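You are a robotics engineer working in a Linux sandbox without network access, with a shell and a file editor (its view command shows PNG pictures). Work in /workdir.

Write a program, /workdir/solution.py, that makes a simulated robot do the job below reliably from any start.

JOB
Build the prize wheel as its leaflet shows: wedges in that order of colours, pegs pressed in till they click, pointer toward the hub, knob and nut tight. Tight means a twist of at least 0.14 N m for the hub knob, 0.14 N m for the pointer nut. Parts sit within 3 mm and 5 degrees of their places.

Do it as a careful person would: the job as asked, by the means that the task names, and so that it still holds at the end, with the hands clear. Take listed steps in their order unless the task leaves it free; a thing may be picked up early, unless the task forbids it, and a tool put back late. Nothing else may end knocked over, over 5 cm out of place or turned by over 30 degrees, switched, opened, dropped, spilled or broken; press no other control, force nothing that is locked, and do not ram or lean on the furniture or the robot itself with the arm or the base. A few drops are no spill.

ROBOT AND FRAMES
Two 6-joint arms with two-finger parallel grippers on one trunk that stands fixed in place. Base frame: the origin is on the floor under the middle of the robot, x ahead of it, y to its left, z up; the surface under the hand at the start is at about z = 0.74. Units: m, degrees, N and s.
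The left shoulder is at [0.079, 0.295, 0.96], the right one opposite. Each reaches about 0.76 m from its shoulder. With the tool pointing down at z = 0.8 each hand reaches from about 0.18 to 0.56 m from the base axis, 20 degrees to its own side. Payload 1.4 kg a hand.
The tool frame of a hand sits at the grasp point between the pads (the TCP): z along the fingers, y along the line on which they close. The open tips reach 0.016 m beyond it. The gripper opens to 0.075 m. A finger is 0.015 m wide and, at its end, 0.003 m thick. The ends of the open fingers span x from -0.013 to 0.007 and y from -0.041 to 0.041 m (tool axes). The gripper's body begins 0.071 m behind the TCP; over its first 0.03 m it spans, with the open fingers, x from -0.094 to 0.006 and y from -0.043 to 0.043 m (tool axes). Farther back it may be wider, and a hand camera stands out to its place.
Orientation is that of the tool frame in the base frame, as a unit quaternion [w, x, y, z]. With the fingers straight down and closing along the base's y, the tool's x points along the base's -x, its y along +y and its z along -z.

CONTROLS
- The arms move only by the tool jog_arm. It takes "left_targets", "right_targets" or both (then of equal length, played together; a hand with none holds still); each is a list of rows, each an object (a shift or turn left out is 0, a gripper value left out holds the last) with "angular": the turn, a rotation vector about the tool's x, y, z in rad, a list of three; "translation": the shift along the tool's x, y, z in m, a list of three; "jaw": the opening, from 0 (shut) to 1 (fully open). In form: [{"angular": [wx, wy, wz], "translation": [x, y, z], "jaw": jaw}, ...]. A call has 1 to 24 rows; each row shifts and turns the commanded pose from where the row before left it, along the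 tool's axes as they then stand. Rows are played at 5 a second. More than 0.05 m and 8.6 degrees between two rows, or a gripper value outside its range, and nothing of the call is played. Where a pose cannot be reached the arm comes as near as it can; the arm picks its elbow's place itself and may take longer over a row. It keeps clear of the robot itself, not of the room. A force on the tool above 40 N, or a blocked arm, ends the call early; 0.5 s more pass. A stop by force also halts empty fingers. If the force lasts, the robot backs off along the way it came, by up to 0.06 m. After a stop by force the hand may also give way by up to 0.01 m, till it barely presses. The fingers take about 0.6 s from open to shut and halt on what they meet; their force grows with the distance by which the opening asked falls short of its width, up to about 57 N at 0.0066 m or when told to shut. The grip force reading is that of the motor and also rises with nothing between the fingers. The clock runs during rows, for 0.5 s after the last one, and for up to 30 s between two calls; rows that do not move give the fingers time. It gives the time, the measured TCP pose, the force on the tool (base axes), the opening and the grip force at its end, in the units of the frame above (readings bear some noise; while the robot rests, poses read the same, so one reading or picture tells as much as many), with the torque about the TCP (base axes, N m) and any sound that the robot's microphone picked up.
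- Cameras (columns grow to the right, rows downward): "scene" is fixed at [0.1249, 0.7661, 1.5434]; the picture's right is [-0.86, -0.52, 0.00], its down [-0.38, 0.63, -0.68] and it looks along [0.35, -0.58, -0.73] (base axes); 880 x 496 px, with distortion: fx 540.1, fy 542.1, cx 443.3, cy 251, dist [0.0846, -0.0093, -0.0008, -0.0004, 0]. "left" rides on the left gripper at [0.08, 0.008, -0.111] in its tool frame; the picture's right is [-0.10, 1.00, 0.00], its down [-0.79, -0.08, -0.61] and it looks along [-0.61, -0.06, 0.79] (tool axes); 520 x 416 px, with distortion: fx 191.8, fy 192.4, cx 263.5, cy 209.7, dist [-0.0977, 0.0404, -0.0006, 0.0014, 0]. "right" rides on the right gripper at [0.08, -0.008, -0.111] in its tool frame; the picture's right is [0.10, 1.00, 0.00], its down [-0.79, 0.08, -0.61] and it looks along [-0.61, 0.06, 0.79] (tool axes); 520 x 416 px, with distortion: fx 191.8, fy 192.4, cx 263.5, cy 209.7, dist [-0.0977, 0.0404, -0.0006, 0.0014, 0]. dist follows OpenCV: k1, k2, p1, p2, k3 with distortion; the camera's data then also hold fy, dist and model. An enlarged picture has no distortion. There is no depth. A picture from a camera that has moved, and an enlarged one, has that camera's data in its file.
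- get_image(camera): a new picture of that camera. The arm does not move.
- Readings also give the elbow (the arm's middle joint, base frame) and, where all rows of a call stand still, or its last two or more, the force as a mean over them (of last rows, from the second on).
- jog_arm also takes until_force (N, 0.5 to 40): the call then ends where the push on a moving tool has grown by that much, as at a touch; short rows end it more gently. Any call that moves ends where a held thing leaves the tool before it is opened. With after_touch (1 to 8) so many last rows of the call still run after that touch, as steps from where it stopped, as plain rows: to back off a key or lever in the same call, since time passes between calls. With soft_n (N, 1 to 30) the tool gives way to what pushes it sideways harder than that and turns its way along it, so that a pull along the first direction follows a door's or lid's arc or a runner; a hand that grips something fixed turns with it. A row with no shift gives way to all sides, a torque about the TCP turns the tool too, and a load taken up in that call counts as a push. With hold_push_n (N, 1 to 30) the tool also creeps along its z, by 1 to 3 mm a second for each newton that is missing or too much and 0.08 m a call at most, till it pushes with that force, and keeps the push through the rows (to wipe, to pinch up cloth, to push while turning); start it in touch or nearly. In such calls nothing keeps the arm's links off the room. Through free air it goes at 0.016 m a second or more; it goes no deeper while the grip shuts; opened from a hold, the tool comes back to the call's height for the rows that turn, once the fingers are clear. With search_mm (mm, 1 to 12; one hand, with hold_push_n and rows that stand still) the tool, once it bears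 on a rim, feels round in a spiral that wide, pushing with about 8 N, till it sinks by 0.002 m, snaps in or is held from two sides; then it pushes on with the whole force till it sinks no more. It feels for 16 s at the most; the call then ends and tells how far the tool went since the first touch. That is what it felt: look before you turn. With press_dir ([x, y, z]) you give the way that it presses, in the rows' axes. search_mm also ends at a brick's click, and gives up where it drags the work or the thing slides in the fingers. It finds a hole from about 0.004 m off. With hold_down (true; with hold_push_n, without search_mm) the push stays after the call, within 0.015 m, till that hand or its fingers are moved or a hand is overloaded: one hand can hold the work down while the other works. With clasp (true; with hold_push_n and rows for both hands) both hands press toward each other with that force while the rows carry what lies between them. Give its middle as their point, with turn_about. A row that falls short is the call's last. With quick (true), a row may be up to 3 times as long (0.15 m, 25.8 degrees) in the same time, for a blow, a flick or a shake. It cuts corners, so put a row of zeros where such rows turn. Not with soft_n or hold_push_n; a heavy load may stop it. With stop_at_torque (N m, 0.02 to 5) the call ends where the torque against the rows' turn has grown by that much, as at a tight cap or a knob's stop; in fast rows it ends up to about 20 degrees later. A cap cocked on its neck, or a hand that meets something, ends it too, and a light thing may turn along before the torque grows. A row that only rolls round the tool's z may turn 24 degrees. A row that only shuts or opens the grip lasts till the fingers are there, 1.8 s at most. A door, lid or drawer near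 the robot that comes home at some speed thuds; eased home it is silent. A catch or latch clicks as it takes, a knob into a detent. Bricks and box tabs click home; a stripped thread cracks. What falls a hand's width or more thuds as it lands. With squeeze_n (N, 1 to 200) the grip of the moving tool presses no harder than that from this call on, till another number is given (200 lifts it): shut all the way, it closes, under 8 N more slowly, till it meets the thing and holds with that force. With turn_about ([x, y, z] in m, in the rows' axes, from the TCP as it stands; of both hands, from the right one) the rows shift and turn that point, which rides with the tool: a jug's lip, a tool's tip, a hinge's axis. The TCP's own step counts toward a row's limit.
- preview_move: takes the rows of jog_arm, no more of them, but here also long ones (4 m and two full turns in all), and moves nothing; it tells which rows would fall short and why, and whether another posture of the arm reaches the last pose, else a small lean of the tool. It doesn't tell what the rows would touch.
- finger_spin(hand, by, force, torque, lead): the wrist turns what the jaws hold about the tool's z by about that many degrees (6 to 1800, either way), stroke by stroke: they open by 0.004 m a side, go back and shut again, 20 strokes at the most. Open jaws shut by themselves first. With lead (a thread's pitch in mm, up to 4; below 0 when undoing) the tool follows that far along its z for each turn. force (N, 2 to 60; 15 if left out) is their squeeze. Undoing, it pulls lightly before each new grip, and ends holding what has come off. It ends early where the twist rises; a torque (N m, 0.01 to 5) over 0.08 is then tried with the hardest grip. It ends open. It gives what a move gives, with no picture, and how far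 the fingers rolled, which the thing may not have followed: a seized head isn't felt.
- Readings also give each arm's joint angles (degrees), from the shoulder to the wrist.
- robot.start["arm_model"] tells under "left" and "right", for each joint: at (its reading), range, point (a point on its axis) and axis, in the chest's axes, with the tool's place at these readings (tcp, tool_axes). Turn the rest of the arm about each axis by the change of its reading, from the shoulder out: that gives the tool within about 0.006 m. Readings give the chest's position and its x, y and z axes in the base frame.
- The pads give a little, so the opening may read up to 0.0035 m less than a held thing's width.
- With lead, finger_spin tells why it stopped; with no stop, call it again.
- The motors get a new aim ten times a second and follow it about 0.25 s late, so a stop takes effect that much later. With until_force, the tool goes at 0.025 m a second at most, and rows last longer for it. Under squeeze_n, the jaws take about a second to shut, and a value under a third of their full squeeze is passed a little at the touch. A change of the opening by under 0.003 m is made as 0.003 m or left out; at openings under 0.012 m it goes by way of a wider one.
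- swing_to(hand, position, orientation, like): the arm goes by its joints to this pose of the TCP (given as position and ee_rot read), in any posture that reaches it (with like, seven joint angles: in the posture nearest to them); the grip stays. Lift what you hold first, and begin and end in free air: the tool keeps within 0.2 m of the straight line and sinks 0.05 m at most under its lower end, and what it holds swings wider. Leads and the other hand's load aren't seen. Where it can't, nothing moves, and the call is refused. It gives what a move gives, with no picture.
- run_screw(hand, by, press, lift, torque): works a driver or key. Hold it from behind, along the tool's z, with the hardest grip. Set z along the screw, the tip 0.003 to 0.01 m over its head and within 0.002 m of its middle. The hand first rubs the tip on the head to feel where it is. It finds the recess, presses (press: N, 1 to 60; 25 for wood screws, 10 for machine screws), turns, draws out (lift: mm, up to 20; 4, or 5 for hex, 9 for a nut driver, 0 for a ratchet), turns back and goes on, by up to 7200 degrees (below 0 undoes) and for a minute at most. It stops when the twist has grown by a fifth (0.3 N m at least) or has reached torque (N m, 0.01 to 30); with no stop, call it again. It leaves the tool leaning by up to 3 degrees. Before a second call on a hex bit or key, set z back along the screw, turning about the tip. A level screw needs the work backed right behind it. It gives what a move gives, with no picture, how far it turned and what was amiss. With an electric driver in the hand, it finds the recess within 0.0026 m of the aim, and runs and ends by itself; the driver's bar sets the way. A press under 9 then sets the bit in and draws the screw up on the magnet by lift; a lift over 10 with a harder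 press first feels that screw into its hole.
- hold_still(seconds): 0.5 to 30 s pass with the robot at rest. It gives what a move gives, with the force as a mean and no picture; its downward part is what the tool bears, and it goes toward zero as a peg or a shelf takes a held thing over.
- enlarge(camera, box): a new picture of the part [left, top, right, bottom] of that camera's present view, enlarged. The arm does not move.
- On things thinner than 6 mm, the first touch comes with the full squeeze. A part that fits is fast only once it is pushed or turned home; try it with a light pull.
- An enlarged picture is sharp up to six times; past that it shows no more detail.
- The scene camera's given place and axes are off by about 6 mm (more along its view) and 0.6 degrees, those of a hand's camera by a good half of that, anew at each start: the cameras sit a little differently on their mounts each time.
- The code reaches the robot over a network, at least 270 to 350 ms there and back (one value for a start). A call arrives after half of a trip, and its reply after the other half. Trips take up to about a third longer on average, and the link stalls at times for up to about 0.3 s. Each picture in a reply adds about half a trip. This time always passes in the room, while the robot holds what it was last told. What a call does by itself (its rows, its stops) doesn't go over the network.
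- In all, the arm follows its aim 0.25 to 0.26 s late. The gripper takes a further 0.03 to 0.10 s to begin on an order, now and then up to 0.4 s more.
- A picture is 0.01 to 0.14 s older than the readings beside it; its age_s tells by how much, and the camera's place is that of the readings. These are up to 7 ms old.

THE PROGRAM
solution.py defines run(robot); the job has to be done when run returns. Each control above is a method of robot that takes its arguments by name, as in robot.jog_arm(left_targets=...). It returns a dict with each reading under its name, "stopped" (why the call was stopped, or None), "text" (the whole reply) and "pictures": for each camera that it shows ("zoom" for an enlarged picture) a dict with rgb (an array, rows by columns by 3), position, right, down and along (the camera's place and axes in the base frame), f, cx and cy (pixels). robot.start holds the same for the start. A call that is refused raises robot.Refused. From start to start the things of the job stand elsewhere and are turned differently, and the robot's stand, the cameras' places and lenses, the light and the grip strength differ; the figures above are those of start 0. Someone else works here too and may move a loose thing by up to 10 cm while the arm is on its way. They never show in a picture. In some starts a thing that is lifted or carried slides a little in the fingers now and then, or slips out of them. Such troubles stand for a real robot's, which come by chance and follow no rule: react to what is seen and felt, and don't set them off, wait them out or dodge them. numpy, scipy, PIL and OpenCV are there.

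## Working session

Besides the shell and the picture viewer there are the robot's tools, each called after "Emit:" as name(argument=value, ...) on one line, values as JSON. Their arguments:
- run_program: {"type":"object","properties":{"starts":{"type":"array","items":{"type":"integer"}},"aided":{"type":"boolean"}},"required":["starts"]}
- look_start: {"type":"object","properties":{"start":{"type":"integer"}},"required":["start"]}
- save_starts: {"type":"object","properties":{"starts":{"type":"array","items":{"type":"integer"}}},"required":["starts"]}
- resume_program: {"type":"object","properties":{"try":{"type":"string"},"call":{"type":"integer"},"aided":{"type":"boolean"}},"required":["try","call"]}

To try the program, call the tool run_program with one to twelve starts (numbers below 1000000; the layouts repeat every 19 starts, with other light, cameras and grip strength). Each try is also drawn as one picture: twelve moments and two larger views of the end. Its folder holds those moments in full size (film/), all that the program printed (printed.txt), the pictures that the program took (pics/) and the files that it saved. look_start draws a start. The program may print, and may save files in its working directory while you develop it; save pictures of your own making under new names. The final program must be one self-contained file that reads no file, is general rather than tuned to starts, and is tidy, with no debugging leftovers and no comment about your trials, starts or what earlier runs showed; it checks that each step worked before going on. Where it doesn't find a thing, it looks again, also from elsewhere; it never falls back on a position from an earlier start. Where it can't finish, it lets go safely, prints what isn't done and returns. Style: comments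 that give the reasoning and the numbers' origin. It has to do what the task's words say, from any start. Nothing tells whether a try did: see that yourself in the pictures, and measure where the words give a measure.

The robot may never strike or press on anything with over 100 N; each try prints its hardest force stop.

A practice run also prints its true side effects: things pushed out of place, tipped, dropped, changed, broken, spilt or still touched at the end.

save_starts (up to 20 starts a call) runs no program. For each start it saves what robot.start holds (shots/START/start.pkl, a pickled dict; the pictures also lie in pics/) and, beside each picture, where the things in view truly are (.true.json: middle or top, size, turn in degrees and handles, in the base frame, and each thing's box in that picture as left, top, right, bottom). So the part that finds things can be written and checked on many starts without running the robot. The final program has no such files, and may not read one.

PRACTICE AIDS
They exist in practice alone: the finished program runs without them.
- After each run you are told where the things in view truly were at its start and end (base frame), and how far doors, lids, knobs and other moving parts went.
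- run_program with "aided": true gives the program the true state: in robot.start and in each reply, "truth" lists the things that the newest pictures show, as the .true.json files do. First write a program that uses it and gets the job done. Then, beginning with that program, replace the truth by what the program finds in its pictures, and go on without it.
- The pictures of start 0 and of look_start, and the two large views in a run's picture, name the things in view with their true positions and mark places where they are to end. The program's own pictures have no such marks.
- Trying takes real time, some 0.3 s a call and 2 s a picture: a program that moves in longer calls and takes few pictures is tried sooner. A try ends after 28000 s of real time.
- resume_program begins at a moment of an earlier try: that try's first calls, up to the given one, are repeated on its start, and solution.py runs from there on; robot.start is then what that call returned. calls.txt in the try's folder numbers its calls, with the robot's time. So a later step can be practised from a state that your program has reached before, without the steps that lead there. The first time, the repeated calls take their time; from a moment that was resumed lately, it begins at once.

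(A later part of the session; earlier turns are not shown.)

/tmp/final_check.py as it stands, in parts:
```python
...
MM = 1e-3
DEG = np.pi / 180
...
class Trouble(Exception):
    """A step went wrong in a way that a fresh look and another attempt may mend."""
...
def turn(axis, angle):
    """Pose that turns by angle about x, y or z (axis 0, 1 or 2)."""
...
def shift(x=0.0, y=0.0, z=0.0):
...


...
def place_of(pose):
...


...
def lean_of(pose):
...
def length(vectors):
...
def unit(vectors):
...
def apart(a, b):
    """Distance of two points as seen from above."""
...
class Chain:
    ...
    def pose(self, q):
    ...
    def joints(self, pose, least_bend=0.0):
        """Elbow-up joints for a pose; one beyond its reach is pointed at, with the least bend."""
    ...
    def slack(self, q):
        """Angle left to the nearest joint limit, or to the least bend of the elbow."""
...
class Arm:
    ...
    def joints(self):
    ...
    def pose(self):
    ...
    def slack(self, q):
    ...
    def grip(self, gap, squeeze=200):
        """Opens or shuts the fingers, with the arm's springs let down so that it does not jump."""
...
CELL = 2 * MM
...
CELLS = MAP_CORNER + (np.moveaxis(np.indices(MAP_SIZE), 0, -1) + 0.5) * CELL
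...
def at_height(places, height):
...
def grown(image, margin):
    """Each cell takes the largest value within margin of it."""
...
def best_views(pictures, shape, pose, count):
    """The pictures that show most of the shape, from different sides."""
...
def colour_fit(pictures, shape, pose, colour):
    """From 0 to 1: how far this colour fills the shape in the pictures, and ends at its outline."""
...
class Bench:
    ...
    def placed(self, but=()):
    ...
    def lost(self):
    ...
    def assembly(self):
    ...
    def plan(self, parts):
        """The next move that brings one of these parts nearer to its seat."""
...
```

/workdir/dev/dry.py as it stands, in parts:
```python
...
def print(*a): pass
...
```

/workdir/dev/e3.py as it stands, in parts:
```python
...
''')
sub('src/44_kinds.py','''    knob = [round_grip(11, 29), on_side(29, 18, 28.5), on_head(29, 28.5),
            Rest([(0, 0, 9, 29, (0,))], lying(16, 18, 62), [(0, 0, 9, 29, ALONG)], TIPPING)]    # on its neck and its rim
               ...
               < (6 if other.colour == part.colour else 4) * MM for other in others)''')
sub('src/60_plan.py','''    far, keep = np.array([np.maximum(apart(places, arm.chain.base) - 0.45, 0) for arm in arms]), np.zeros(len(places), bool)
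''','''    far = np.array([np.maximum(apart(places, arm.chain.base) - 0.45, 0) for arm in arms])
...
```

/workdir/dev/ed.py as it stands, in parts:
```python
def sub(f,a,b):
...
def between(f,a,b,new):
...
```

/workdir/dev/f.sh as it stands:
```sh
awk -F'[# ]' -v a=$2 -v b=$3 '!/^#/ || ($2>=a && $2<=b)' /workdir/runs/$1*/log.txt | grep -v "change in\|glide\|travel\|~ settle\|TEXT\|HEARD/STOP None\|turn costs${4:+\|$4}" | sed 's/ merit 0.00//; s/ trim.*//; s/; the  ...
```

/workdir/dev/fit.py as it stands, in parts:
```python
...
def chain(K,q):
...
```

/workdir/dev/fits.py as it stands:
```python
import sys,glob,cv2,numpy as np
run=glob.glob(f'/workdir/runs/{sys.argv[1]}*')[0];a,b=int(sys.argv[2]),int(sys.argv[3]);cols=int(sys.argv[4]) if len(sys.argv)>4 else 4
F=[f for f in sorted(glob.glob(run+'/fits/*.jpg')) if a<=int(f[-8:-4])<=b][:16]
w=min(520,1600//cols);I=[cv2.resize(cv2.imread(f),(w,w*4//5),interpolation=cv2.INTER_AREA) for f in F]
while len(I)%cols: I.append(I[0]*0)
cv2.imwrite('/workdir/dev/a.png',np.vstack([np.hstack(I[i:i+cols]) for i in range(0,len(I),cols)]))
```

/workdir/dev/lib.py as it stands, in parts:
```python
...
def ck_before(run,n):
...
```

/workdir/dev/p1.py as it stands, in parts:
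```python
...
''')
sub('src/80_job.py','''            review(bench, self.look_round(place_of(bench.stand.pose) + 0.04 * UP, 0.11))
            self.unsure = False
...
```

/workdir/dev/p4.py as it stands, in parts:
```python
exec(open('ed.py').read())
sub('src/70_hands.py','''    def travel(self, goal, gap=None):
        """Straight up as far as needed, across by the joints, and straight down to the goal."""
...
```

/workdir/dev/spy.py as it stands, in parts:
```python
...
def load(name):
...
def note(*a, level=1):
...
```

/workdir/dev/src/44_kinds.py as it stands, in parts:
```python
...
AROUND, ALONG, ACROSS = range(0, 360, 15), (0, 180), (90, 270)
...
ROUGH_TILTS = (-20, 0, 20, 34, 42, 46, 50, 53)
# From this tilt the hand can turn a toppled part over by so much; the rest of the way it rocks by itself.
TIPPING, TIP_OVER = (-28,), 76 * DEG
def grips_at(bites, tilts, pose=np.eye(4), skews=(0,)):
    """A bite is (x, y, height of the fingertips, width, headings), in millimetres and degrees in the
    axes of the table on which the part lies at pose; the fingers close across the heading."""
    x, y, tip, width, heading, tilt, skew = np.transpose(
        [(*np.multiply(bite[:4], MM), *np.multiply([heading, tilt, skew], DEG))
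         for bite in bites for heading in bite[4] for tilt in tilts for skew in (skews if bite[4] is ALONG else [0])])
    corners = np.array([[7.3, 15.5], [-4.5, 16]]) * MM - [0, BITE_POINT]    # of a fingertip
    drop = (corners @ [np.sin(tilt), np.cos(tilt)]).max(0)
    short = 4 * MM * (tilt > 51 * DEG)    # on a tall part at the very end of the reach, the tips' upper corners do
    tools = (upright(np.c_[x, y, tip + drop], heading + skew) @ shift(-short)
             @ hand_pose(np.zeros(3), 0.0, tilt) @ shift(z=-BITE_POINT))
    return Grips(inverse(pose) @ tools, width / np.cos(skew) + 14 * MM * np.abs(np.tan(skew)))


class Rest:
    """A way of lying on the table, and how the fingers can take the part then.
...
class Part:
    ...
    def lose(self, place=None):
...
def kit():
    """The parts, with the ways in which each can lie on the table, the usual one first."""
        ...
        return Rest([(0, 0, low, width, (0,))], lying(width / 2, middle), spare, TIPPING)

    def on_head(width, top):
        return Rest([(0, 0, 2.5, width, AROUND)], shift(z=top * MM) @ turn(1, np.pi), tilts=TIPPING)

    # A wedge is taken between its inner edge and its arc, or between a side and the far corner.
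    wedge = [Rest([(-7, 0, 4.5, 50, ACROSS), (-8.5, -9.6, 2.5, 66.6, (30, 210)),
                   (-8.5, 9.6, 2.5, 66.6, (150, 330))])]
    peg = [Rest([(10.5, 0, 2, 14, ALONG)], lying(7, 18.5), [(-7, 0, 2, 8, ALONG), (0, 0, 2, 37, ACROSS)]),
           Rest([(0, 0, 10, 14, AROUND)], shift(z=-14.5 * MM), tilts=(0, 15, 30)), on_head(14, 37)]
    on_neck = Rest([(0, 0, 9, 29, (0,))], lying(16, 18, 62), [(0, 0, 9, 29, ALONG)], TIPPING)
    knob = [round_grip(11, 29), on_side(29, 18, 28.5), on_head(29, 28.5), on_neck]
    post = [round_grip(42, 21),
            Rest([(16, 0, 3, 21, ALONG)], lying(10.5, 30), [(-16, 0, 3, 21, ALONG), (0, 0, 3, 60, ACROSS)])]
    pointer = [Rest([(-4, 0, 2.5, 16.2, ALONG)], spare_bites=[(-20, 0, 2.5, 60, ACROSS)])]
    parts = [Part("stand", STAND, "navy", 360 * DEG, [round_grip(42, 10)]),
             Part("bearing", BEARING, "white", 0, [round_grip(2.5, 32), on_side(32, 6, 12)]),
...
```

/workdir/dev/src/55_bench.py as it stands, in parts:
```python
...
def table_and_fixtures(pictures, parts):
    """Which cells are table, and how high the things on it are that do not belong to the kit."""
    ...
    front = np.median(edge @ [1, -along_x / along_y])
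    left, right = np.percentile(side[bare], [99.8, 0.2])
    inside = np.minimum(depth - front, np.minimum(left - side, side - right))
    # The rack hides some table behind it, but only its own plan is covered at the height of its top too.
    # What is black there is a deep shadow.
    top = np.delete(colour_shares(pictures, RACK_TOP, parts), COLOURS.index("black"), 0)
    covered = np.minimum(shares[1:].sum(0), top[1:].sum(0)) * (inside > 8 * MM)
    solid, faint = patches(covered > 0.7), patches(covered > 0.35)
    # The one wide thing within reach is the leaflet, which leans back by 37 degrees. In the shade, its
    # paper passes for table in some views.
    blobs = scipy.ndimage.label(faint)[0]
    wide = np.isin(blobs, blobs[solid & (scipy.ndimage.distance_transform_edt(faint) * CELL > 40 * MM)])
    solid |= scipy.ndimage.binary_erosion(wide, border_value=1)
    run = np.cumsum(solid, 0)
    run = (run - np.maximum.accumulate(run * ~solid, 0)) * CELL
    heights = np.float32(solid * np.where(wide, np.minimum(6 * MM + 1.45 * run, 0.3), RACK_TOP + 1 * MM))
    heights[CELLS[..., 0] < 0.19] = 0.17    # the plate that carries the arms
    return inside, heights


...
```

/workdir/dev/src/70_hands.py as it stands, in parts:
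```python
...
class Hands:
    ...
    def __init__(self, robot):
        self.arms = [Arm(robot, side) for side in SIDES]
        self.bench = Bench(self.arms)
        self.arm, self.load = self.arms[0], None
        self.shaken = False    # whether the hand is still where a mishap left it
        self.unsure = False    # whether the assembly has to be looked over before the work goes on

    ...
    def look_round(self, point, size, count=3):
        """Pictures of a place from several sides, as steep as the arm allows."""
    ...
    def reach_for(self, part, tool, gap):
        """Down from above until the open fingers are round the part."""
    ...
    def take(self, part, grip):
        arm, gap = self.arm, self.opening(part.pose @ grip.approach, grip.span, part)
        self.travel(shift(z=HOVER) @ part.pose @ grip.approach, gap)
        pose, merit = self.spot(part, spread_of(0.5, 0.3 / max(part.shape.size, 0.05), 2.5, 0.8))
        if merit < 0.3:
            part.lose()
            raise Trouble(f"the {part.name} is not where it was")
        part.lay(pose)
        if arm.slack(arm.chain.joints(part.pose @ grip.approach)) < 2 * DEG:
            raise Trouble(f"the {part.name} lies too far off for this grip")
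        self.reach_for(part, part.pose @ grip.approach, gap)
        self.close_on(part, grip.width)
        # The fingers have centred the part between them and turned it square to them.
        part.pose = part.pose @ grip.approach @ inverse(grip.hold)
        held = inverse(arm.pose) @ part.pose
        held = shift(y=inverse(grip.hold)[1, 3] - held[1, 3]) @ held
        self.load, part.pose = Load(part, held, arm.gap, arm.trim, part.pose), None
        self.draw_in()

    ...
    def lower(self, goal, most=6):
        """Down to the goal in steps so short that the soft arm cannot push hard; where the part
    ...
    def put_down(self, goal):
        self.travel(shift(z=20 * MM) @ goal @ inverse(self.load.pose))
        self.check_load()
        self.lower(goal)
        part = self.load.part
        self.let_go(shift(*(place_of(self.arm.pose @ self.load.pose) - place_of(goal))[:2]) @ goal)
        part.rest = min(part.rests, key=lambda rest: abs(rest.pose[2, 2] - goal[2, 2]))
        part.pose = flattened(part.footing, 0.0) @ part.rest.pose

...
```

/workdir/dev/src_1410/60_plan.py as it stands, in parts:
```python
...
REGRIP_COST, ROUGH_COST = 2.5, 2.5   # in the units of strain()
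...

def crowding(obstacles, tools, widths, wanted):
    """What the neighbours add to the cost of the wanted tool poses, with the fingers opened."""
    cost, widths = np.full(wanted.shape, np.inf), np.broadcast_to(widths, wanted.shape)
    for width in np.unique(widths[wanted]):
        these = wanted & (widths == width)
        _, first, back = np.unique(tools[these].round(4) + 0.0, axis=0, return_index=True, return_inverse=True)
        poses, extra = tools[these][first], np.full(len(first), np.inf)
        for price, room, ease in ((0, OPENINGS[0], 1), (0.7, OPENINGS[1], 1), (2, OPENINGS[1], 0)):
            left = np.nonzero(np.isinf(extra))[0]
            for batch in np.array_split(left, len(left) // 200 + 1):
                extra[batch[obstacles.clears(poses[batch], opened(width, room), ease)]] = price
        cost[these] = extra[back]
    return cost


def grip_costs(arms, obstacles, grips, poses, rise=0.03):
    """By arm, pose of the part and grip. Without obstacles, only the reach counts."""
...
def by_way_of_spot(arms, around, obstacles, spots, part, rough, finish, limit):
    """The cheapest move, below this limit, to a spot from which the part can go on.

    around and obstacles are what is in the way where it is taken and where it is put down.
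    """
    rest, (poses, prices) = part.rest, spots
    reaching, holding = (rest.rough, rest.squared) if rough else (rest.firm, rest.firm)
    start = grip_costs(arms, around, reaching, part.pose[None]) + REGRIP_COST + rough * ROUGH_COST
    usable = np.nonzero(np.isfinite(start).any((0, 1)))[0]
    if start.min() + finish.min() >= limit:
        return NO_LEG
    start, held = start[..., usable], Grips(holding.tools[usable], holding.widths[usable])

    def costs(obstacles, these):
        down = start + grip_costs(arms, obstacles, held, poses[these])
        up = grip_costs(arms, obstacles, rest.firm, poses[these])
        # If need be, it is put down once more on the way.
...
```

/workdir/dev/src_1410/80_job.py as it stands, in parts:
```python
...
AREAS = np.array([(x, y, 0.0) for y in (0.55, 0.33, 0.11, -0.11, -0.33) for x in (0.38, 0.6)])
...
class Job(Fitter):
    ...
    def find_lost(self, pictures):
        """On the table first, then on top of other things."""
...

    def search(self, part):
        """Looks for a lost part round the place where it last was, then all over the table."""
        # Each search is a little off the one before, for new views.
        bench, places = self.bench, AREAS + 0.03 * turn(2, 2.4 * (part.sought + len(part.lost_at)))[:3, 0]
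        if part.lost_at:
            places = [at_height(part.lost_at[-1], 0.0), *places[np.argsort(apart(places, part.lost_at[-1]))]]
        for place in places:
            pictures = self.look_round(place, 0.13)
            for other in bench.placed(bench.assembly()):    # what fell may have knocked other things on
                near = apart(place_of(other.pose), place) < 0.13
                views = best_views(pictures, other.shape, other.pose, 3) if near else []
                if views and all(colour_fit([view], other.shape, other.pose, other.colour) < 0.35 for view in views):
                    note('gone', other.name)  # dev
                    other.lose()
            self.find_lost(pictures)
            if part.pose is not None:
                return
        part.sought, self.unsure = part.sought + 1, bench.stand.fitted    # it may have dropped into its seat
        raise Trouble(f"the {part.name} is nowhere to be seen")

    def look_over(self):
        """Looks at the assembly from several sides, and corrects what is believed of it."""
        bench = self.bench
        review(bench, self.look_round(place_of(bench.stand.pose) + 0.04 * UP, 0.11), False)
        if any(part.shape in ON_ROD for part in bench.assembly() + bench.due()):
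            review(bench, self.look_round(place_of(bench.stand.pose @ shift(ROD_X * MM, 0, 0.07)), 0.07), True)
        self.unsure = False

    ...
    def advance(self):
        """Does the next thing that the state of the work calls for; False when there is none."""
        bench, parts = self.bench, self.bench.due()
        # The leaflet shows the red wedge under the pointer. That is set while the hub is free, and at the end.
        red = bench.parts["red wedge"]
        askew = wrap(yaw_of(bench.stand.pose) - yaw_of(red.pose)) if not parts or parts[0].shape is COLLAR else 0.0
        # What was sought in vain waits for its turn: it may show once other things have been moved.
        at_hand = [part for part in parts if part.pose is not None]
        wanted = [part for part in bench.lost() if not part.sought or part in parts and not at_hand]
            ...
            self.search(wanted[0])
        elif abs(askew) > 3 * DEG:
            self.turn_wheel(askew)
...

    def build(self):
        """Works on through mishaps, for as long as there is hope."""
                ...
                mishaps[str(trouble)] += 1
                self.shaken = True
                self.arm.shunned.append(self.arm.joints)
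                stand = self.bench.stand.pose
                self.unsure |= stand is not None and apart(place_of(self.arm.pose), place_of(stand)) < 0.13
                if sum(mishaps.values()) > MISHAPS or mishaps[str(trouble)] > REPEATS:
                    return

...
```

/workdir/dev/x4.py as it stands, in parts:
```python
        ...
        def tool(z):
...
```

View /workdir/dev/a.png

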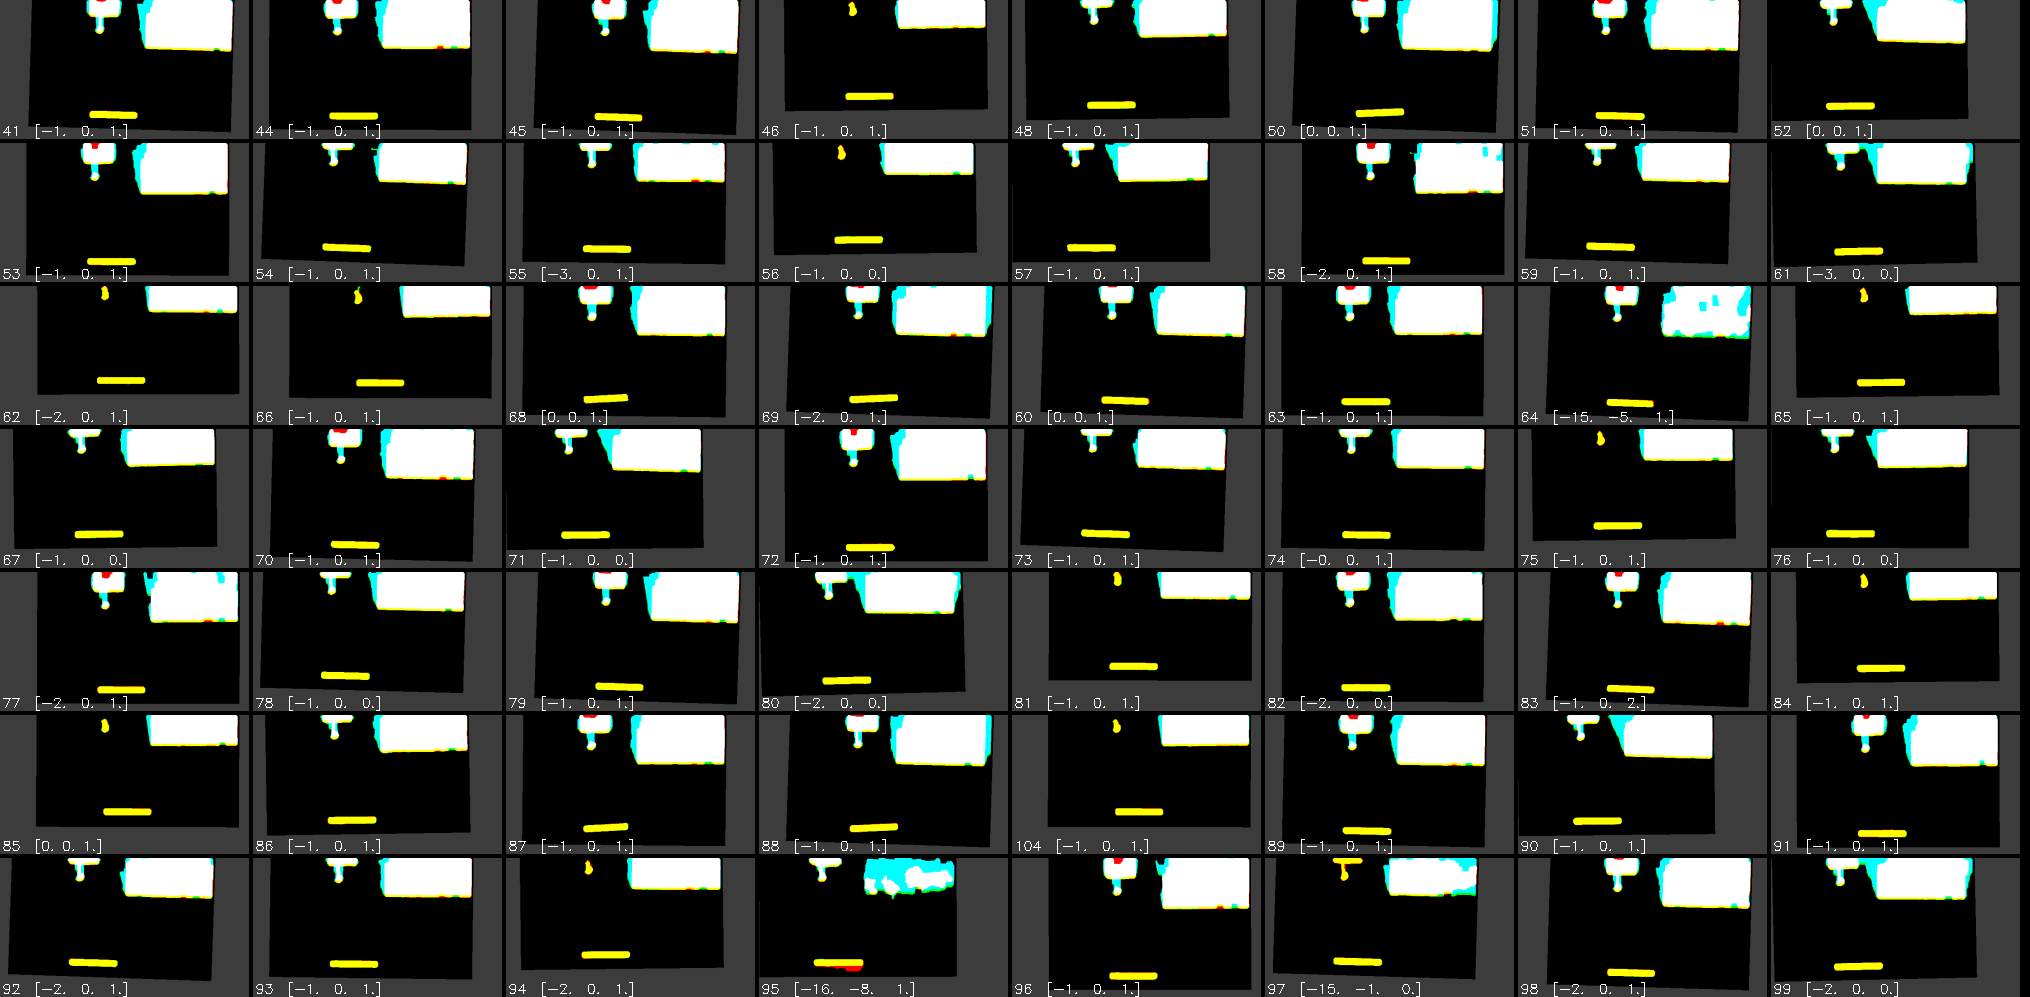

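```bash
cd /workdir/dev; python3 - <<'EOF'
exec(open('ed.py').read())
between('src/55_bench.py',"    # The one wide thing within reach","    solid |= scipy",'''    # The one wide thing within reach is the leaflet, which stands behind the kit and leans back by
    # 37 degrees. In the shade, its paper passes for table in some views.
    core = solid & (scipy.ndimage.distance_transform_edt(faint) * CELL > 40 * MM) & (CELLS[..., 0] > 0.55)
    wide = faint & grown(core, 80 * MM)
''')
sub('src/44_kinds.py',"short = 4 * MM * (tilt > 51 * DEG)    # on a tall part at the very end of the reach, the tips' upper corners do","short = SHORTFALL * (tilt > STRETCHED)")
sub('src/44_kinds.py',"# From this tilt the hand can turn","# At the very end of its reach, beyond this tilt, the hand may make do with the tips' upper corners.\nSTRETCHED, SHORTFALL = 48 * DEG, 4 * MM\n# From this tilt the hand can turn")
sub('src/44_kinds.py',"[(-7, 0, 2, 8, ALONG),","[(-12, 0, 2, 8, ALONG),")
sub('src/44_kinds.py',"    peg = [Rest(","    # A peg's shank is taken near its end, where the fingers, which widen upward, miss the head.\n    peg = [Rest(")
sub('src/60_plan.py',"""    start = grip_costs(arms, around, reaching, part.pose[None]) + REGRIP_COST + rough * ROUGH_COST
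""","""    askew = (reaching.widths - holding.widths) / (10 * MM)    # such a grip may jam before it is square
    start = grip_costs(arms, around, reaching, part.pose[None]) + REGRIP_COST + rough * ROUGH_COST + askew
""")
sub('src/60_plan.py',"def crowding(",'''def deepened(arm, tool):
    """A grip that was planned to fall short goes as much deeper as the arm can afford."""
    depths = np.linspace(0, SHORTFALL * (np.pi - lean_of(tool) > STRETCHED), 5)
    tools = shift(*np.outer(unit(at_height(tool[:3, 2], 0.0)), depths)) @ tool
    return tools[np.sum(arm.slack(arm.chain.joints(tools[1:])) > 6 * DEG)]


def crowding(''')
sub('src/70_hands.py',"self.reach_for(part, part.pose @ grip.approach, gap)","self.reach_for(part, deepened(arm, part.pose @ grip.approach), gap)")
EOF
cd ..; python3 dev/t3.py; cat > dev/t1.py <<'EOF'
exec(open('/workdir/dev/lib.py').read())
real=colour_shares
for run,n,name in (('055_start95',735,'peg 2'),('055_start97',831,'peg 6'),('055_start97',837,'peg 6'),('055_start97',743,'peg 2'),('054_start85',702,'peg 6'),('052_start68',691,'peg 5'),('052_start62',670,'peg 4'),('052_start59',621,'peg 4')):
    job=ck_before(run,n); b=job.bench; part=b.parts[name]
    if part.pose is None: print(run,n,'lost'); continue
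    d=np.load(f'/workdir/dev/sh/{run}.npz'); colour_shares=lambda p,h,parts: d['s1' if h else 's0']/255
    b.inside,b.fixtures=table_and_fixtures(None,None)
    part.rests=kit()[name].rests; part.rest=part.rests[0]
    for a in job.arms: a.shunned=[]
    leg=b.plan([part])
    if leg.part is None: print(run,'NO LEG'); continue
    t=part.pose@leg.grip.approach; t2=deepened(leg.arm,t)
    print(run,n,name,leg.arm.side,'cost %.1f tilt %.0f w %.1f span %.1f'%(leg.cost,(np.pi-lean_of(t))/DEG,leg.grip.width/MM,leg.grip.span/MM),'slack',leg.arm.slack(leg.arm.chain.joints(t))/DEG,'deep',length(place_of(t2)-place_of(t))/MM,leg.arm.slack(leg.arm.chain.joints(t2))/DEG)
EOF
python3 dev/t1.py
```

```text
055_start95 735 peg 2 left cost 9.1 tilt 0 w 14.0 span 14.0 slack 28.94829457278476 deep 0.0 28.94829457278476
055_start97 831 peg 6 left cost 17.2 tilt 50 w 8.0 span 23.4 slack 13.791185025200186 deep 3.9999999999999565 9.501863280480393
055_start97 837 peg 6 left cost 18.5 tilt 50 w 8.0 span 23.4 slack 9.366393343581333 deep 2.00000000000005 6.8458972295053595
055_start97 743 peg 2 left cost 7.8 tilt 0 w 8.0 span 8.0 slack 55.42980764068572 deep 0.0 55.42980764068572
054_start85 702 peg 6 right cost 16.0 tilt 50 w 37.0 span 37.0 slack 16.693499159374568 deep 3.999999999999962 12.896707156275559
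052_start68 691 peg 5 left cost 11.1 tilt 46 w 37.0 span 37.0 slack 39.57135587045276 deep 0.0 39.57135587045276
052_start62 670 peg 4 left cost 8.9 tilt 0 w 8.0 span 14.3 slack 24.69152705781036 deep 0.0 24.69152705781036
052_start59 621 peg 4 left cost 8.0 tilt 0 w 8.0 span 8.0 slack 55.465360064735854 deep 0.0 55.465360064735854
```

View /workdir/dev/a.png

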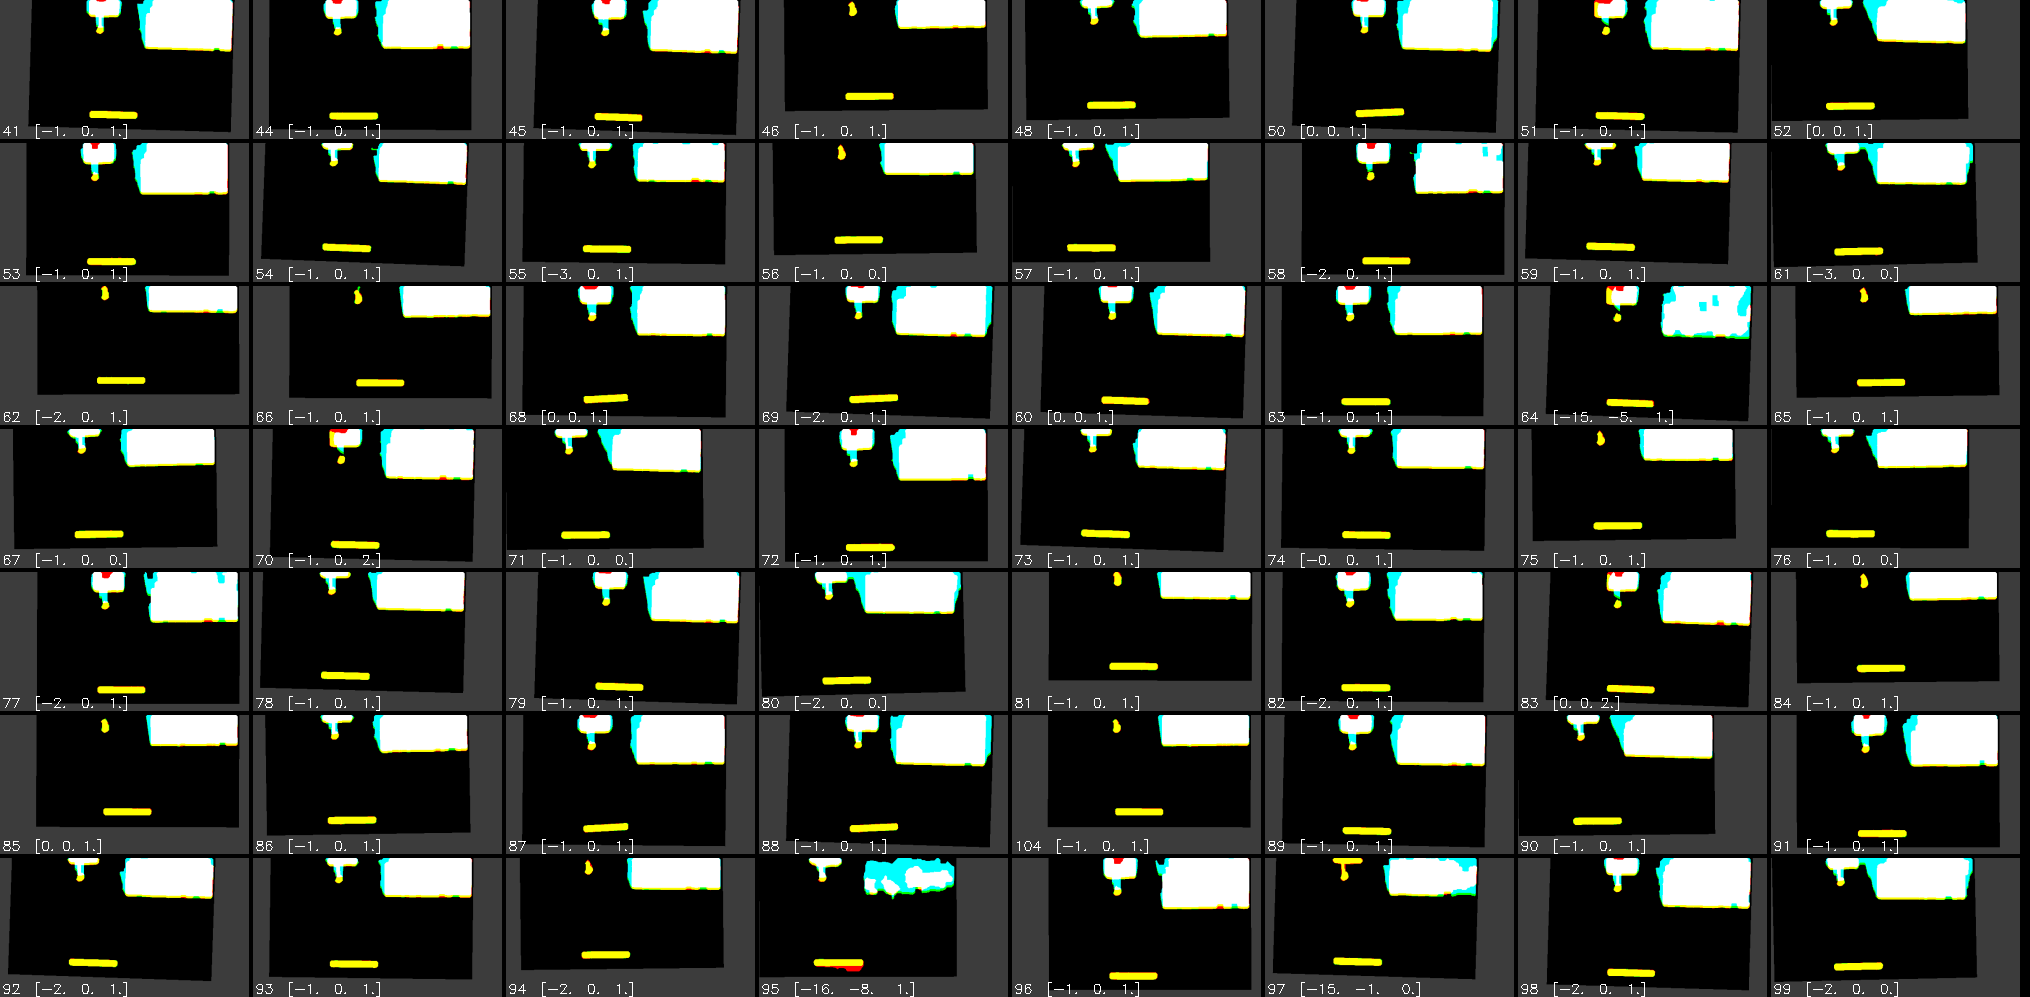

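```bash
cd /workdir; grep -o "^#[0-9]* \|post([^)]*)" runs/055_start97/log.txt | awk '/^#/{n=$1} /post/{print n,$0}' | tail -12; grep -n "found post\|gone\|found nut" runs/055_start97/log.txt | cut -c1-100; W=200 bash dev/f.sh 055_start98 486 500
```

```text
#254 post(447,44,106 y0 t0)
#256 post(443,43,100 y0 t1)
#257 post(445,44,106 y0 t1)
#258 post(444,42,91 y0 t2)
#260 post(445,41,91 y0 t4)
#283 post(443,41,130 y0 t1)
#284 post(442,44,124 y0 t1)
#287 post(443,44,101 y0 t1)
#289 post(444,43,88 y0 t1)
#290 post(444,44,86 y0 t0)
#291 post(442,41,87 y0 t1)
#393 post(458,78,11 y0 t90)
21:#55 ~ found post 0.50 [422.3 -71.9 -1.2] 0
30:#55 ~ found nut 0.44 [687.6 63.0 -1.3] 0
1528:#1200 gone post
1617:#1300 found post 0.56 [448.0 34.5 8.3] 1
1881:#1611 gone post
2008:#1767 gone peg 6
#487 settle [-1.5 -1.1 0.4]
#488 settle [0.9 1.1 0.5]
#489 reach peg 6 [-0.5 -0.2 1.4]
#490 T peg(382,2,70 y0 t14)
#490 gap 12.90 of 14.00
#490 lean [9.2 5.5 -0.0] [1.4 -1.6 -0.0] foot [-0.3 -0.5 17.3]
#491 T wedge(383,-1,50 y119 t2) wedge(355,-48,51 y179 t2) wedge(437,-96,53 y-61 t2) wedge(464,-49,52 y-1 t2) peg(382,3,67 y0 t15)
#491 push 6 [1.5 -3.5 12.7] 10.70
#492 T wedge(438,0,50 y59 t2) peg(383,3,65 y0 t15)
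#492 push 14 [0.5 -2.8 9.9] 18.80
#493 T peg(382,3,62 y0 t15)
#493 push 20 [0.4 -2.3 5.4] 23.10
#494 T disc(410,-48,49 y-2 t2) wedge(381,-95,52 y-122 t2) peg(382,4,60 y0 t12)
#494 push 25 [-1.0 -2.7 1.6] 29.10
#496 T disc(410,-49,49 y-3 t0) wedge(385,0,51 y117 t0) wedge(355,-46,51 y177 t0) wedge(380,-95,51 y-123 t0) wedge(435,-97,51 y-63 t0) wedge(464,-51,51 y-3 t0) wedge(440,-2,51 y57 t0) peg(384,5,62 y0 t
#497 TROUBLE the peg 6 did not click
#500 CHECKPOINT
```

```bash
cd /workdir; grep -n "post(" runs/055_start97/log.txt | cut -d: -f2 | cut -c1-8 | tr '\n' ' '; echo; W=230 bash dev/f.sh 055_start97 225 296 "CHECKPOINT\|settle"; W=230 bash dev/f.sh 055_start97 378 395 "CHECKPOINT\|settle"
```

```text
#1 ~ T s #64 ~ T  #65 ~ T  #67 ~ T  #115 T w #116 T w #118 T w #250 T w #251 T w #254 T w #256 T w #257 T w #258 T w #260 T w #283 T w #284 T w #287 T w #289 T w #290 T w #291 T p #393 T w 
#226 gap 48.80 of 50.00
#227 ~ T wedge(365,-6,98 y167 t1)
#229 ~ T wedge(359,-8,89 y166 t1)
#230 held purple wedge q 0.82 [0.2 -0.3 0.0] [-0.4 0.2 0.2]
#231 sight disc q 0.63 [-0.1 0.2 -0.1] [0.0 -3.9 0.3]
#232 ~ T wedge(358,-10,70 y166 t1)
#233 ~ T wedge(357,-12,68 y166 t2)
#234 ~ T wedge(355,-11,53 y166 t2)
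#234 lower 15.98 -> 0.94 push 0.00 [-0.5 0.9] 1.70
#235 ~ T wedge(360,-12,53 y166 t1)
#235 wedge in [6.1 5.5 -0.6 1.3 0.2 1.0]
#236 T wedge(359,-12,51 y166 t0)
#238 spot purple wedge q 0.84 merit 0.80 [-0.3 -0.3 -0.3] [1.0 0.0 -1.1]
#238 PLAN orange wedge right cost 1.48 final True tilt 16.00 width 50.00 span 50.00
#243 spot orange wedge q 0.75 merit 0.60 [0.0 -0.3 -0.6] [0.6 1.2 1.0]
#246 reach orange wedge [1.0 0.2 3.3]
#249 gap 48.80 of 50.00
#250 T wedge(449,5,79 y46 t2) post(443,33,115 y0 t2)
#251 T wedge(449,11,86 y47 t1) post(443,38,122 y0 t1)
#252 held orange wedge q 0.62 [0.8 -0.3 0.1] [1.0 1.3 -0.7]
#253 sight disc q 0.59 [-0.0 -0.2 -0.4] [-0.4 4.4 0.1]
#254 T wedge(453,17,70 y46 t0) post(447,44,106 y0 t0)
#256 T wedge(449,16,64 y46 t1) post(443,43,100 y0 t1)
#257 T wedge(450,16,70 y46 t1) post(445,44,106 y0 t1)
#258 T wedge(448,15,55 y46 t2) post(444,42,91 y0 t2)
#258 lower 18.28 -> 2.70 push 0.00 [-0.9 -1.0] 2.50
#259 lower 2.70 -> 2.31 push 0.00 [-1.1 -1.1] 1.80
#260 T wedge(448,15,54 y46 t4) post(445,41,91 y0 t4)
#260 lower 2.31 -> -0.02 push 3.00 [-1.8 -1.7] 3.80
#261 wedge in [19.3 -11.1 -1.2 0.1 -0.2 2.6]
#264 spot orange wedge q 0.65 merit 0.38 [1.2 3.0 -0.8] [-2.8 -0.3 1.9]
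#273 relocate disc 0.57 [0.0 0.2 1.4] [0.9 -2.0 -0.6]
#273 relocate stand 0.59 [0.3 0.3 -0.1] [0.1 0.1 -0.1]
#273 inspect blue wedge 0.80 0.70 [-0.0 -0.1 0.0] [-0.4 0.0 -0.2]
#273 inspect orange wedge 0.72 0.58 [1.4 3.7 -1.7] [-1.3 -0.0 1.9]
#273 inspect purple wedge 0.84 0.80 [-0.5 0.0 0.1] [0.3 -0.0 -1.1]
#273 PLAN orange wedge left cost 1.59 final True tilt 12.55 width 50.00 span 50.00
#278 spot orange wedge q 0.43 merit 0.31 [-0.1 0.3 -0.1] [0.1 -3.3 1.0]
#281 reach orange wedge [-0.8 0.3 1.2]
#282 gap 48.80 of 50.00
#283 T wedge(451,15,95 y48 t1) post(443,41,130 y0 t1)
#284 T wedge(449,17,88 y48 t1) post(442,44,124 y0 t1)
#285 held orange wedge q 0.49 [0.2 0.5 0.8] [-0.1 0.2 0.3]
#286 sight disc q 0.60 [-0.2 -0.0 -0.6] [0.1 -3.0 0.5]
#287 T wedge(451,17,66 y47 t1) post(443,44,101 y0 t1)
#289 T wedge(451,17,53 y47 t1) post(444,43,88 y0 t1)
#289 lower 15.58 -> 1.63 push 0.00 [-0.3 0.8] 0.00
#290 T wedge(451,17,50 y47 t0) post(444,44,86 y0 t0)
#290 lower 1.63 -> -0.75 push 0.00 [-1.0 1.1] 1.90
#291 T post(442,41,87 y0 t1)
#291 wedge in [3.8 2.7 6.0 -1.5 0.8 -0.5]
#294 spot orange wedge q 0.36 merit 0.24 [-7.1 -3.0 -1.8] [-2.7 1.4 -0.1]
#378 held green wedge q 0.84 [-0.2 -0.2 0.0] [0.3 -0.8 -0.2]
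#379 ~ T wedge(550,-214,10 y22 t1)
#379 lower 18.83 -> 3.32 push 0.00 [-0.1 -0.6] 0.40
#380 ~ T wedge(552,-213,6 y22 t1)
#380 lower 3.32 -> -0.72 push 0.00 [1.8 -0.1] 2.50
#382 PLAN green wedge right cost 0.99 final True tilt 0.00 width 50.00 span 50.00
#385 spot green wedge q 0.78 merit 0.77 [-0.2 -0.4 0.2] [0.5 1.0 1.4]
#389 reach green wedge [1.2 0.3 2.1]
#391 gap 49.00 of 50.00
#391 draw in 76.09 [0.0 30.0 40.0]
#392 ~ T wedge(551,-188,42 y22 t0)
#393 T wedge(395,23,84 y107 t1) post(458,78,11 y0 t90)
#394 ~ T wedge(395,26,87 y107 t0)
#395 held green wedge q 0.74 [0.0 -0.1 -0.1] [-0.9 -0.9 -0.5]
```

```bash
cd /workdir; W=230 bash dev/f.sh 055_start97 56 122 "CHECKPOINT\|settle"; grep "found.*wedge" runs/055_start97/log.txt | sed -n 7,12p;  python3 dev/fits.py 055_start97 56 122 4
```

```text
#58 spot post q 0.80 merit 0.69 [0.2 -0.4 1.9] [0.5 0.3 -0.8]
#62 reach post [-0.1 0.1 -0.3]
#63 T wedge(441,-171,6 y-79 t0)
#63 gap 19.80 of 21.00
#64 ~ T post(468,-182,51 y0 t1)
#65 ~ T post(467,-186,48 y0 t0)
#66 held post q 0.74 [0.9 0.1 0.2] [0.6 -1.6 -0.8]
#67 ~ T post(467,-185,42 y0 t0)
#67 lower 18.16 -> 10.61 push 0.00 [1.7 -1.2] 4.90
#68 lower 10.61 -> 10.46 push 0.00 [1.8 -1.0] 7.20
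#69 lower 10.46 -> 9.69 push 3.00 [1.5 -0.9] 10.20
#70 lower 9.69 -> 8.97 push 6.00 [1.4 -0.9] 11.70
#72 SITE [413.1 -43.4 0.6] ['orange wedge', 'purple wedge']
#72 PLAN purple wedge left cost 3.27 final False tilt 8.00 width 66.60 span 66.60
#77 spot purple wedge q 0.79 merit 0.77 [-0.5 -0.3 0.2] [1.8 -1.8 -0.8]
#80 reach purple wedge [-0.8 0.9 1.1]
#81 gap 65.30 of 66.60
#82 ~ T wedge(554,223,38 y-78 t1)
#83 ~ T wedge(550,226,24 y-78 t1)
#84 held purple wedge q 0.84 [0.2 -0.4 0.8] [0.1 -0.1 -0.8]
#85 ~ T wedge(552,226,12 y-79 t1)
#85 lower 18.29 -> 5.15 push 0.00 [0.4 -0.7] 0.50
#86 ~ T wedge(553,226,6 y-79 t1)
#86 lower 5.15 -> -0.15 push 0.00 [1.1 -0.8] 1.40
#88 SITE [413.1 -43.4 0.6] ['orange wedge']
#88 PLAN orange wedge right cost 4.02 final False tilt 16.00 width 66.60 span 66.60
#93 spot orange wedge q 0.04 merit 0.02 [0.1 0.0 1.4] [4.4 -5.2 -0.3]
#93 TROUBLE the orange wedge is not where it was
#105 found orange wedge 0.56 [437.0 -191.9 -1.1] 0
#105 SITE [413.1 -43.4 0.6] ['orange wedge']
#105 PLAN orange wedge right cost 5.59 final False tilt 42.00 width 50.00 span 50.00
#108 spot orange wedge q 0.70 merit 0.50 [-0.2 -0.2 -0.1] [-0.5 -0.3 -0.9]
#113 reach orange wedge [-1.1 -0.4 -0.7]
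#114 gap 48.80 of 50.00
#115 T wedge(573,-152,32 y-59 t0) post(602,-155,68 y0 t0)
#116 T wedge(569,-156,20 y-59 t1) post(598,-159,56 y0 t1)
#117 held orange wedge q 0.70 [-0.1 0.1 0.3] [0.6 -0.8 -1.6]
#118 T wedge(572,-154,7 y-59 t1) post(601,-157,43 y0 t1)
#118 lower 14.34 -> 0.35 push 0.00 [0.8 -1.0] 1.30
#120 SITE [413.1 -43.4 0.6] []
#120 HOVER stand left 0.87
#55 ~ found red wedge 0.66 [605.9 -114.6 -0.2] 0
#55 ~ found yellow wedge 0.68 [384.8 -251.8 0.5] 0
#55 ~ found blue wedge 0.63 [526.8 -251.9 -0.7] 0
#55 ~ found orange wedge 0.67 [385.8 -150.3 0.2] 0
#55 ~ found green wedge 0.72 [655.1 -232.6 -0.6] 0
#55 ~ found purple wedge 0.71 [448.6 16.0 -0.8] 0
```

View /workdir/dev/a.png

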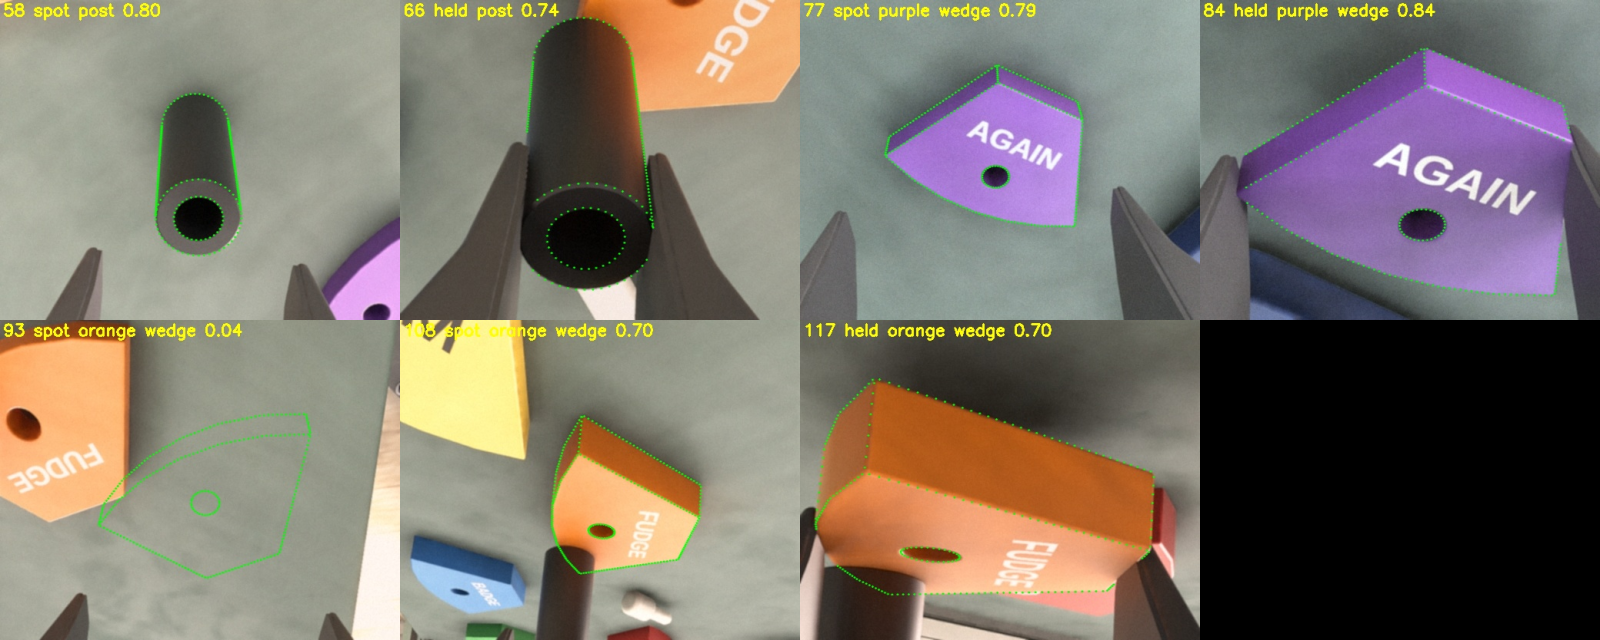

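```bash
cd /workdir; cat > dev/puts.py <<'EOF'
import glob, re, sys, numpy as np
rows=[]
for f in sorted(sum((glob.glob(f'/workdir/runs/{p}*/log.txt') for p in sys.argv[1:]), [])):
    run=f.split('/')[-2]; cur=None
    for line in open(f):
        if m:=re.match(r'#\d+ PLAN (.*) (left|right) .*final False',line): cur=[run,line.split()[0],m[1],None]
        elif cur is None: continue
        elif 'TROUBLE' in line: cur=None
        elif 'CHECKPOINT' in line: rows.append(cur); cur=None
        elif m:=re.search(r'lower (\S+) -> (\S+) push',line): cur[3]=float(m[2])
rows=[r for r in rows if r[3] is not None]
print(len(rows),np.percentile([r[3] for r in rows],[0,1,50,90,99]))
for r in sorted(rows,key=lambda r:-r[3])[:8]: print(r)
EOF
python3 dev/puts.py 045 046 047 048 05; cd dev; python3 - <<'EOF'
exec(open('ed.py').read())
sub('src/70_hands.py',"""        self.lower(goal)
        part = self.load.part
""","""        part = self.load.part
        if self.lower(goal) > 6 * MM:    # the flattest part is 10 mm high
            raise Trouble(f"something lies where the {part.name} was to be put down")
""")
sub('src/70_hands.py',"""        self.unsure = False    # whether the assembly""","""        self.suspect = None    # the place of a mishap on the table, until it has been looked at
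        self.unsure = False    # whether the assembly""")
between('src/80_job.py',"    def search(self, part):","    def look_over(",'''    def look_at(self, place):
        """Looks round a place on the table for what has been knocked or moved away, and for what is lost."""
        bench, self.suspect = self.bench, None
        pictures = self.look_round(place, 0.13)
        for part in bench.placed(bench.assembly()):
            near = apart(place_of(part.pose), place) < 0.13
            views = best_views(pictures, part.shape, part.pose, 3) if near else []
            if views and all(colour_fit([view], part.shape, part.pose, part.colour) < 0.35 for view in views):
                note('gone', part.name)  # dev
                part.lose()
        if bench.lost():
            self.find_lost(pictures)

    def search(self, part):
        """Looks for a lost part round the place where it last was, then all over the table."""
        # Each search is a little off the one before, for new views.
        places = AREAS + 0.03 * turn(2, 2.4 * (part.sought + len(part.lost_at)))[:3, 0]
        if part.lost_at:
            places = [at_height(part.lost_at[-1], 0.0), *places[np.argsort(apart(places, part.lost_at[-1]))]]
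        for place in places:
            self.look_at(place)
            if part.pose is not None:
                return
        part.sought, self.unsure = part.sought + 1, self.bench.stand.fitted    # it may have dropped into its seat
        raise Trouble(f"the {part.name} is nowhere to be seen")

''')
sub('src/80_job.py',"""        elif abs(askew) > 3 * DEG:""","""        elif self.suspect is not None:
            self.look_at(self.suspect)
        elif abs(askew) > 3 * DEG:""")
sub('src/80_job.py',"""                self.shaken = True
                self.arm.shunned.append(self.arm.joints)
                stand = self.bench.stand.pose
                self.unsure |= stand is not None and apart(place_of(self.arm.pose), place_of(stand)) < 0.13
""","""                self.take_note()
""")
sub('src/80_job.py',"""    def build(self):""",'''    def take_note(self):
        """What has to be done differently, or looked at again, after a mishap with the hand where it is."""
        hand, stand = place_of(self.arm.pose), self.bench.stand.pose
        self.shaken = True
        self.arm.shunned.append(self.arm.joints)
        self.unsure |= stand is not None and apart(hand, place_of(stand)) < 0.13
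        if hand[2] < 65 * MM and not (self.bench.stand.fitted and apart(hand, place_of(stand)) < 0.08):
            self.suspect = at_height(hand, 0.0)

    def build(self):''')
EOF
grep -n "def restore" -A25 spy.py; cat full.py
```

```text
835 [-5.28   -3.2166 -0.2     0.75    1.1466]
['048_start120', '#899', 'post', 28.78]
['047_start116', '#809', 'nut', 18.57]
['055_start97', '#55', 'post', 8.97]
['048_start22', '#129', 'peg 5', 3.94]
['054_start81', '#343', 'purple wedge', 1.2]
['053_start67', '#579', 'peg 5', 1.19]
['052_start61', '#121', 'peg 5', 1.18]
['052_start69', '#103', 'peg 6', 1.17]
73:def restore(robot, run, n):
74-    s = load(f'/workdir/runs/{run}/ck/{n}.pkl'); robot = DEV['robot'] = Spy(robot, n)
75-    job = Job.__new__(Job); job.arms = []; DEV['job'] = job; job.unsure = job.shaken = False; job.__dict__.update(s['rest'])
76-    for d, lens in zip(s['arms'], s['lens']):
77-        a = Arm.__new__(Arm); a.__dict__.update(d); a.robot = robot; a.heard = ''; a.shunned = d.get('shunned', []); a.tip = d.get('tip', np.zeros(3)); a.trim = a.trim * ('tip' in d); a.lens = dict(lens, rgb=np.zeros((416, 520, 3), np.uint8)); job.arms.append(a)
78-    job.arm = job.arms[s['arm']]; B = job.bench = Bench(job.arms)
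79-    B.__dict__.update({k: (v.astype(np.float32) if getattr(v, 'dtype', None) == np.float16 else v) for k, v in s['bench'].items()})
80-    for k, (pose, rest, fitted, more) in s['parts'].items(): p = B.parts[k]; p.pose, p.rest, p.fitted = pose, p.rests[rest], fitted; p.__dict__.update(more)
81-    job.load = s['load'] and Load(B.parts[s['load'][0]], *s['load'][1:])
82-    return job
83-def after_survey(robot, s):
84-    old, arms, P = survey_of(s); robot = DEV['robot'] = Spy(robot, old.n)
85-    for a in arms: a.robot = robot; a.tip = np.zeros(3); a.heard = ''; a.shunned = []
86-    job = Job.__new__(Job); job.arms = arms; job.arm = arms[1]; job.load = None; DEV['job'] = job; job.unsure = job.shaken = False; job.bench = Bench(arms)
87-    job.take_stock(P); checkpoint(job)
88-    return job
89-def verdict():
90-    t = DEV['robot'].truth
91-    if not t: return
92-    t = t['things'] if isinstance(t, dict) else t; by = collections.defaultdict(list)
93-    for o in t: by[o['name'].split()[-1]].append(o)
94-    if not by['stand'] or not by['disc']: return
95-    S, D = by['stand'][0], by['disc'][0]; out = []
96-    for k, v in by.items():
97-        out.append(k + ' ' + ' '.join('%d/%d/%d' % (np.rint(apart(o['centre'], D['centre']) / MM), np.rint(o['centre'][2] * 1000 - 740), o.get('tilt', 0)) + ('y%d' % wrap(o['yaw'] - S['yaw'], 60 if k == 'wedge' else 360) if k in ('wedge', 'pointer') else '') for o in v))
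98-    note('VERDICT', '; '.join(out))
def main(robot):
    robot = DEV['robot'] = Spy(robot); job = DEV['job'] = Job(robot)
    job.build(); job.retire()
```

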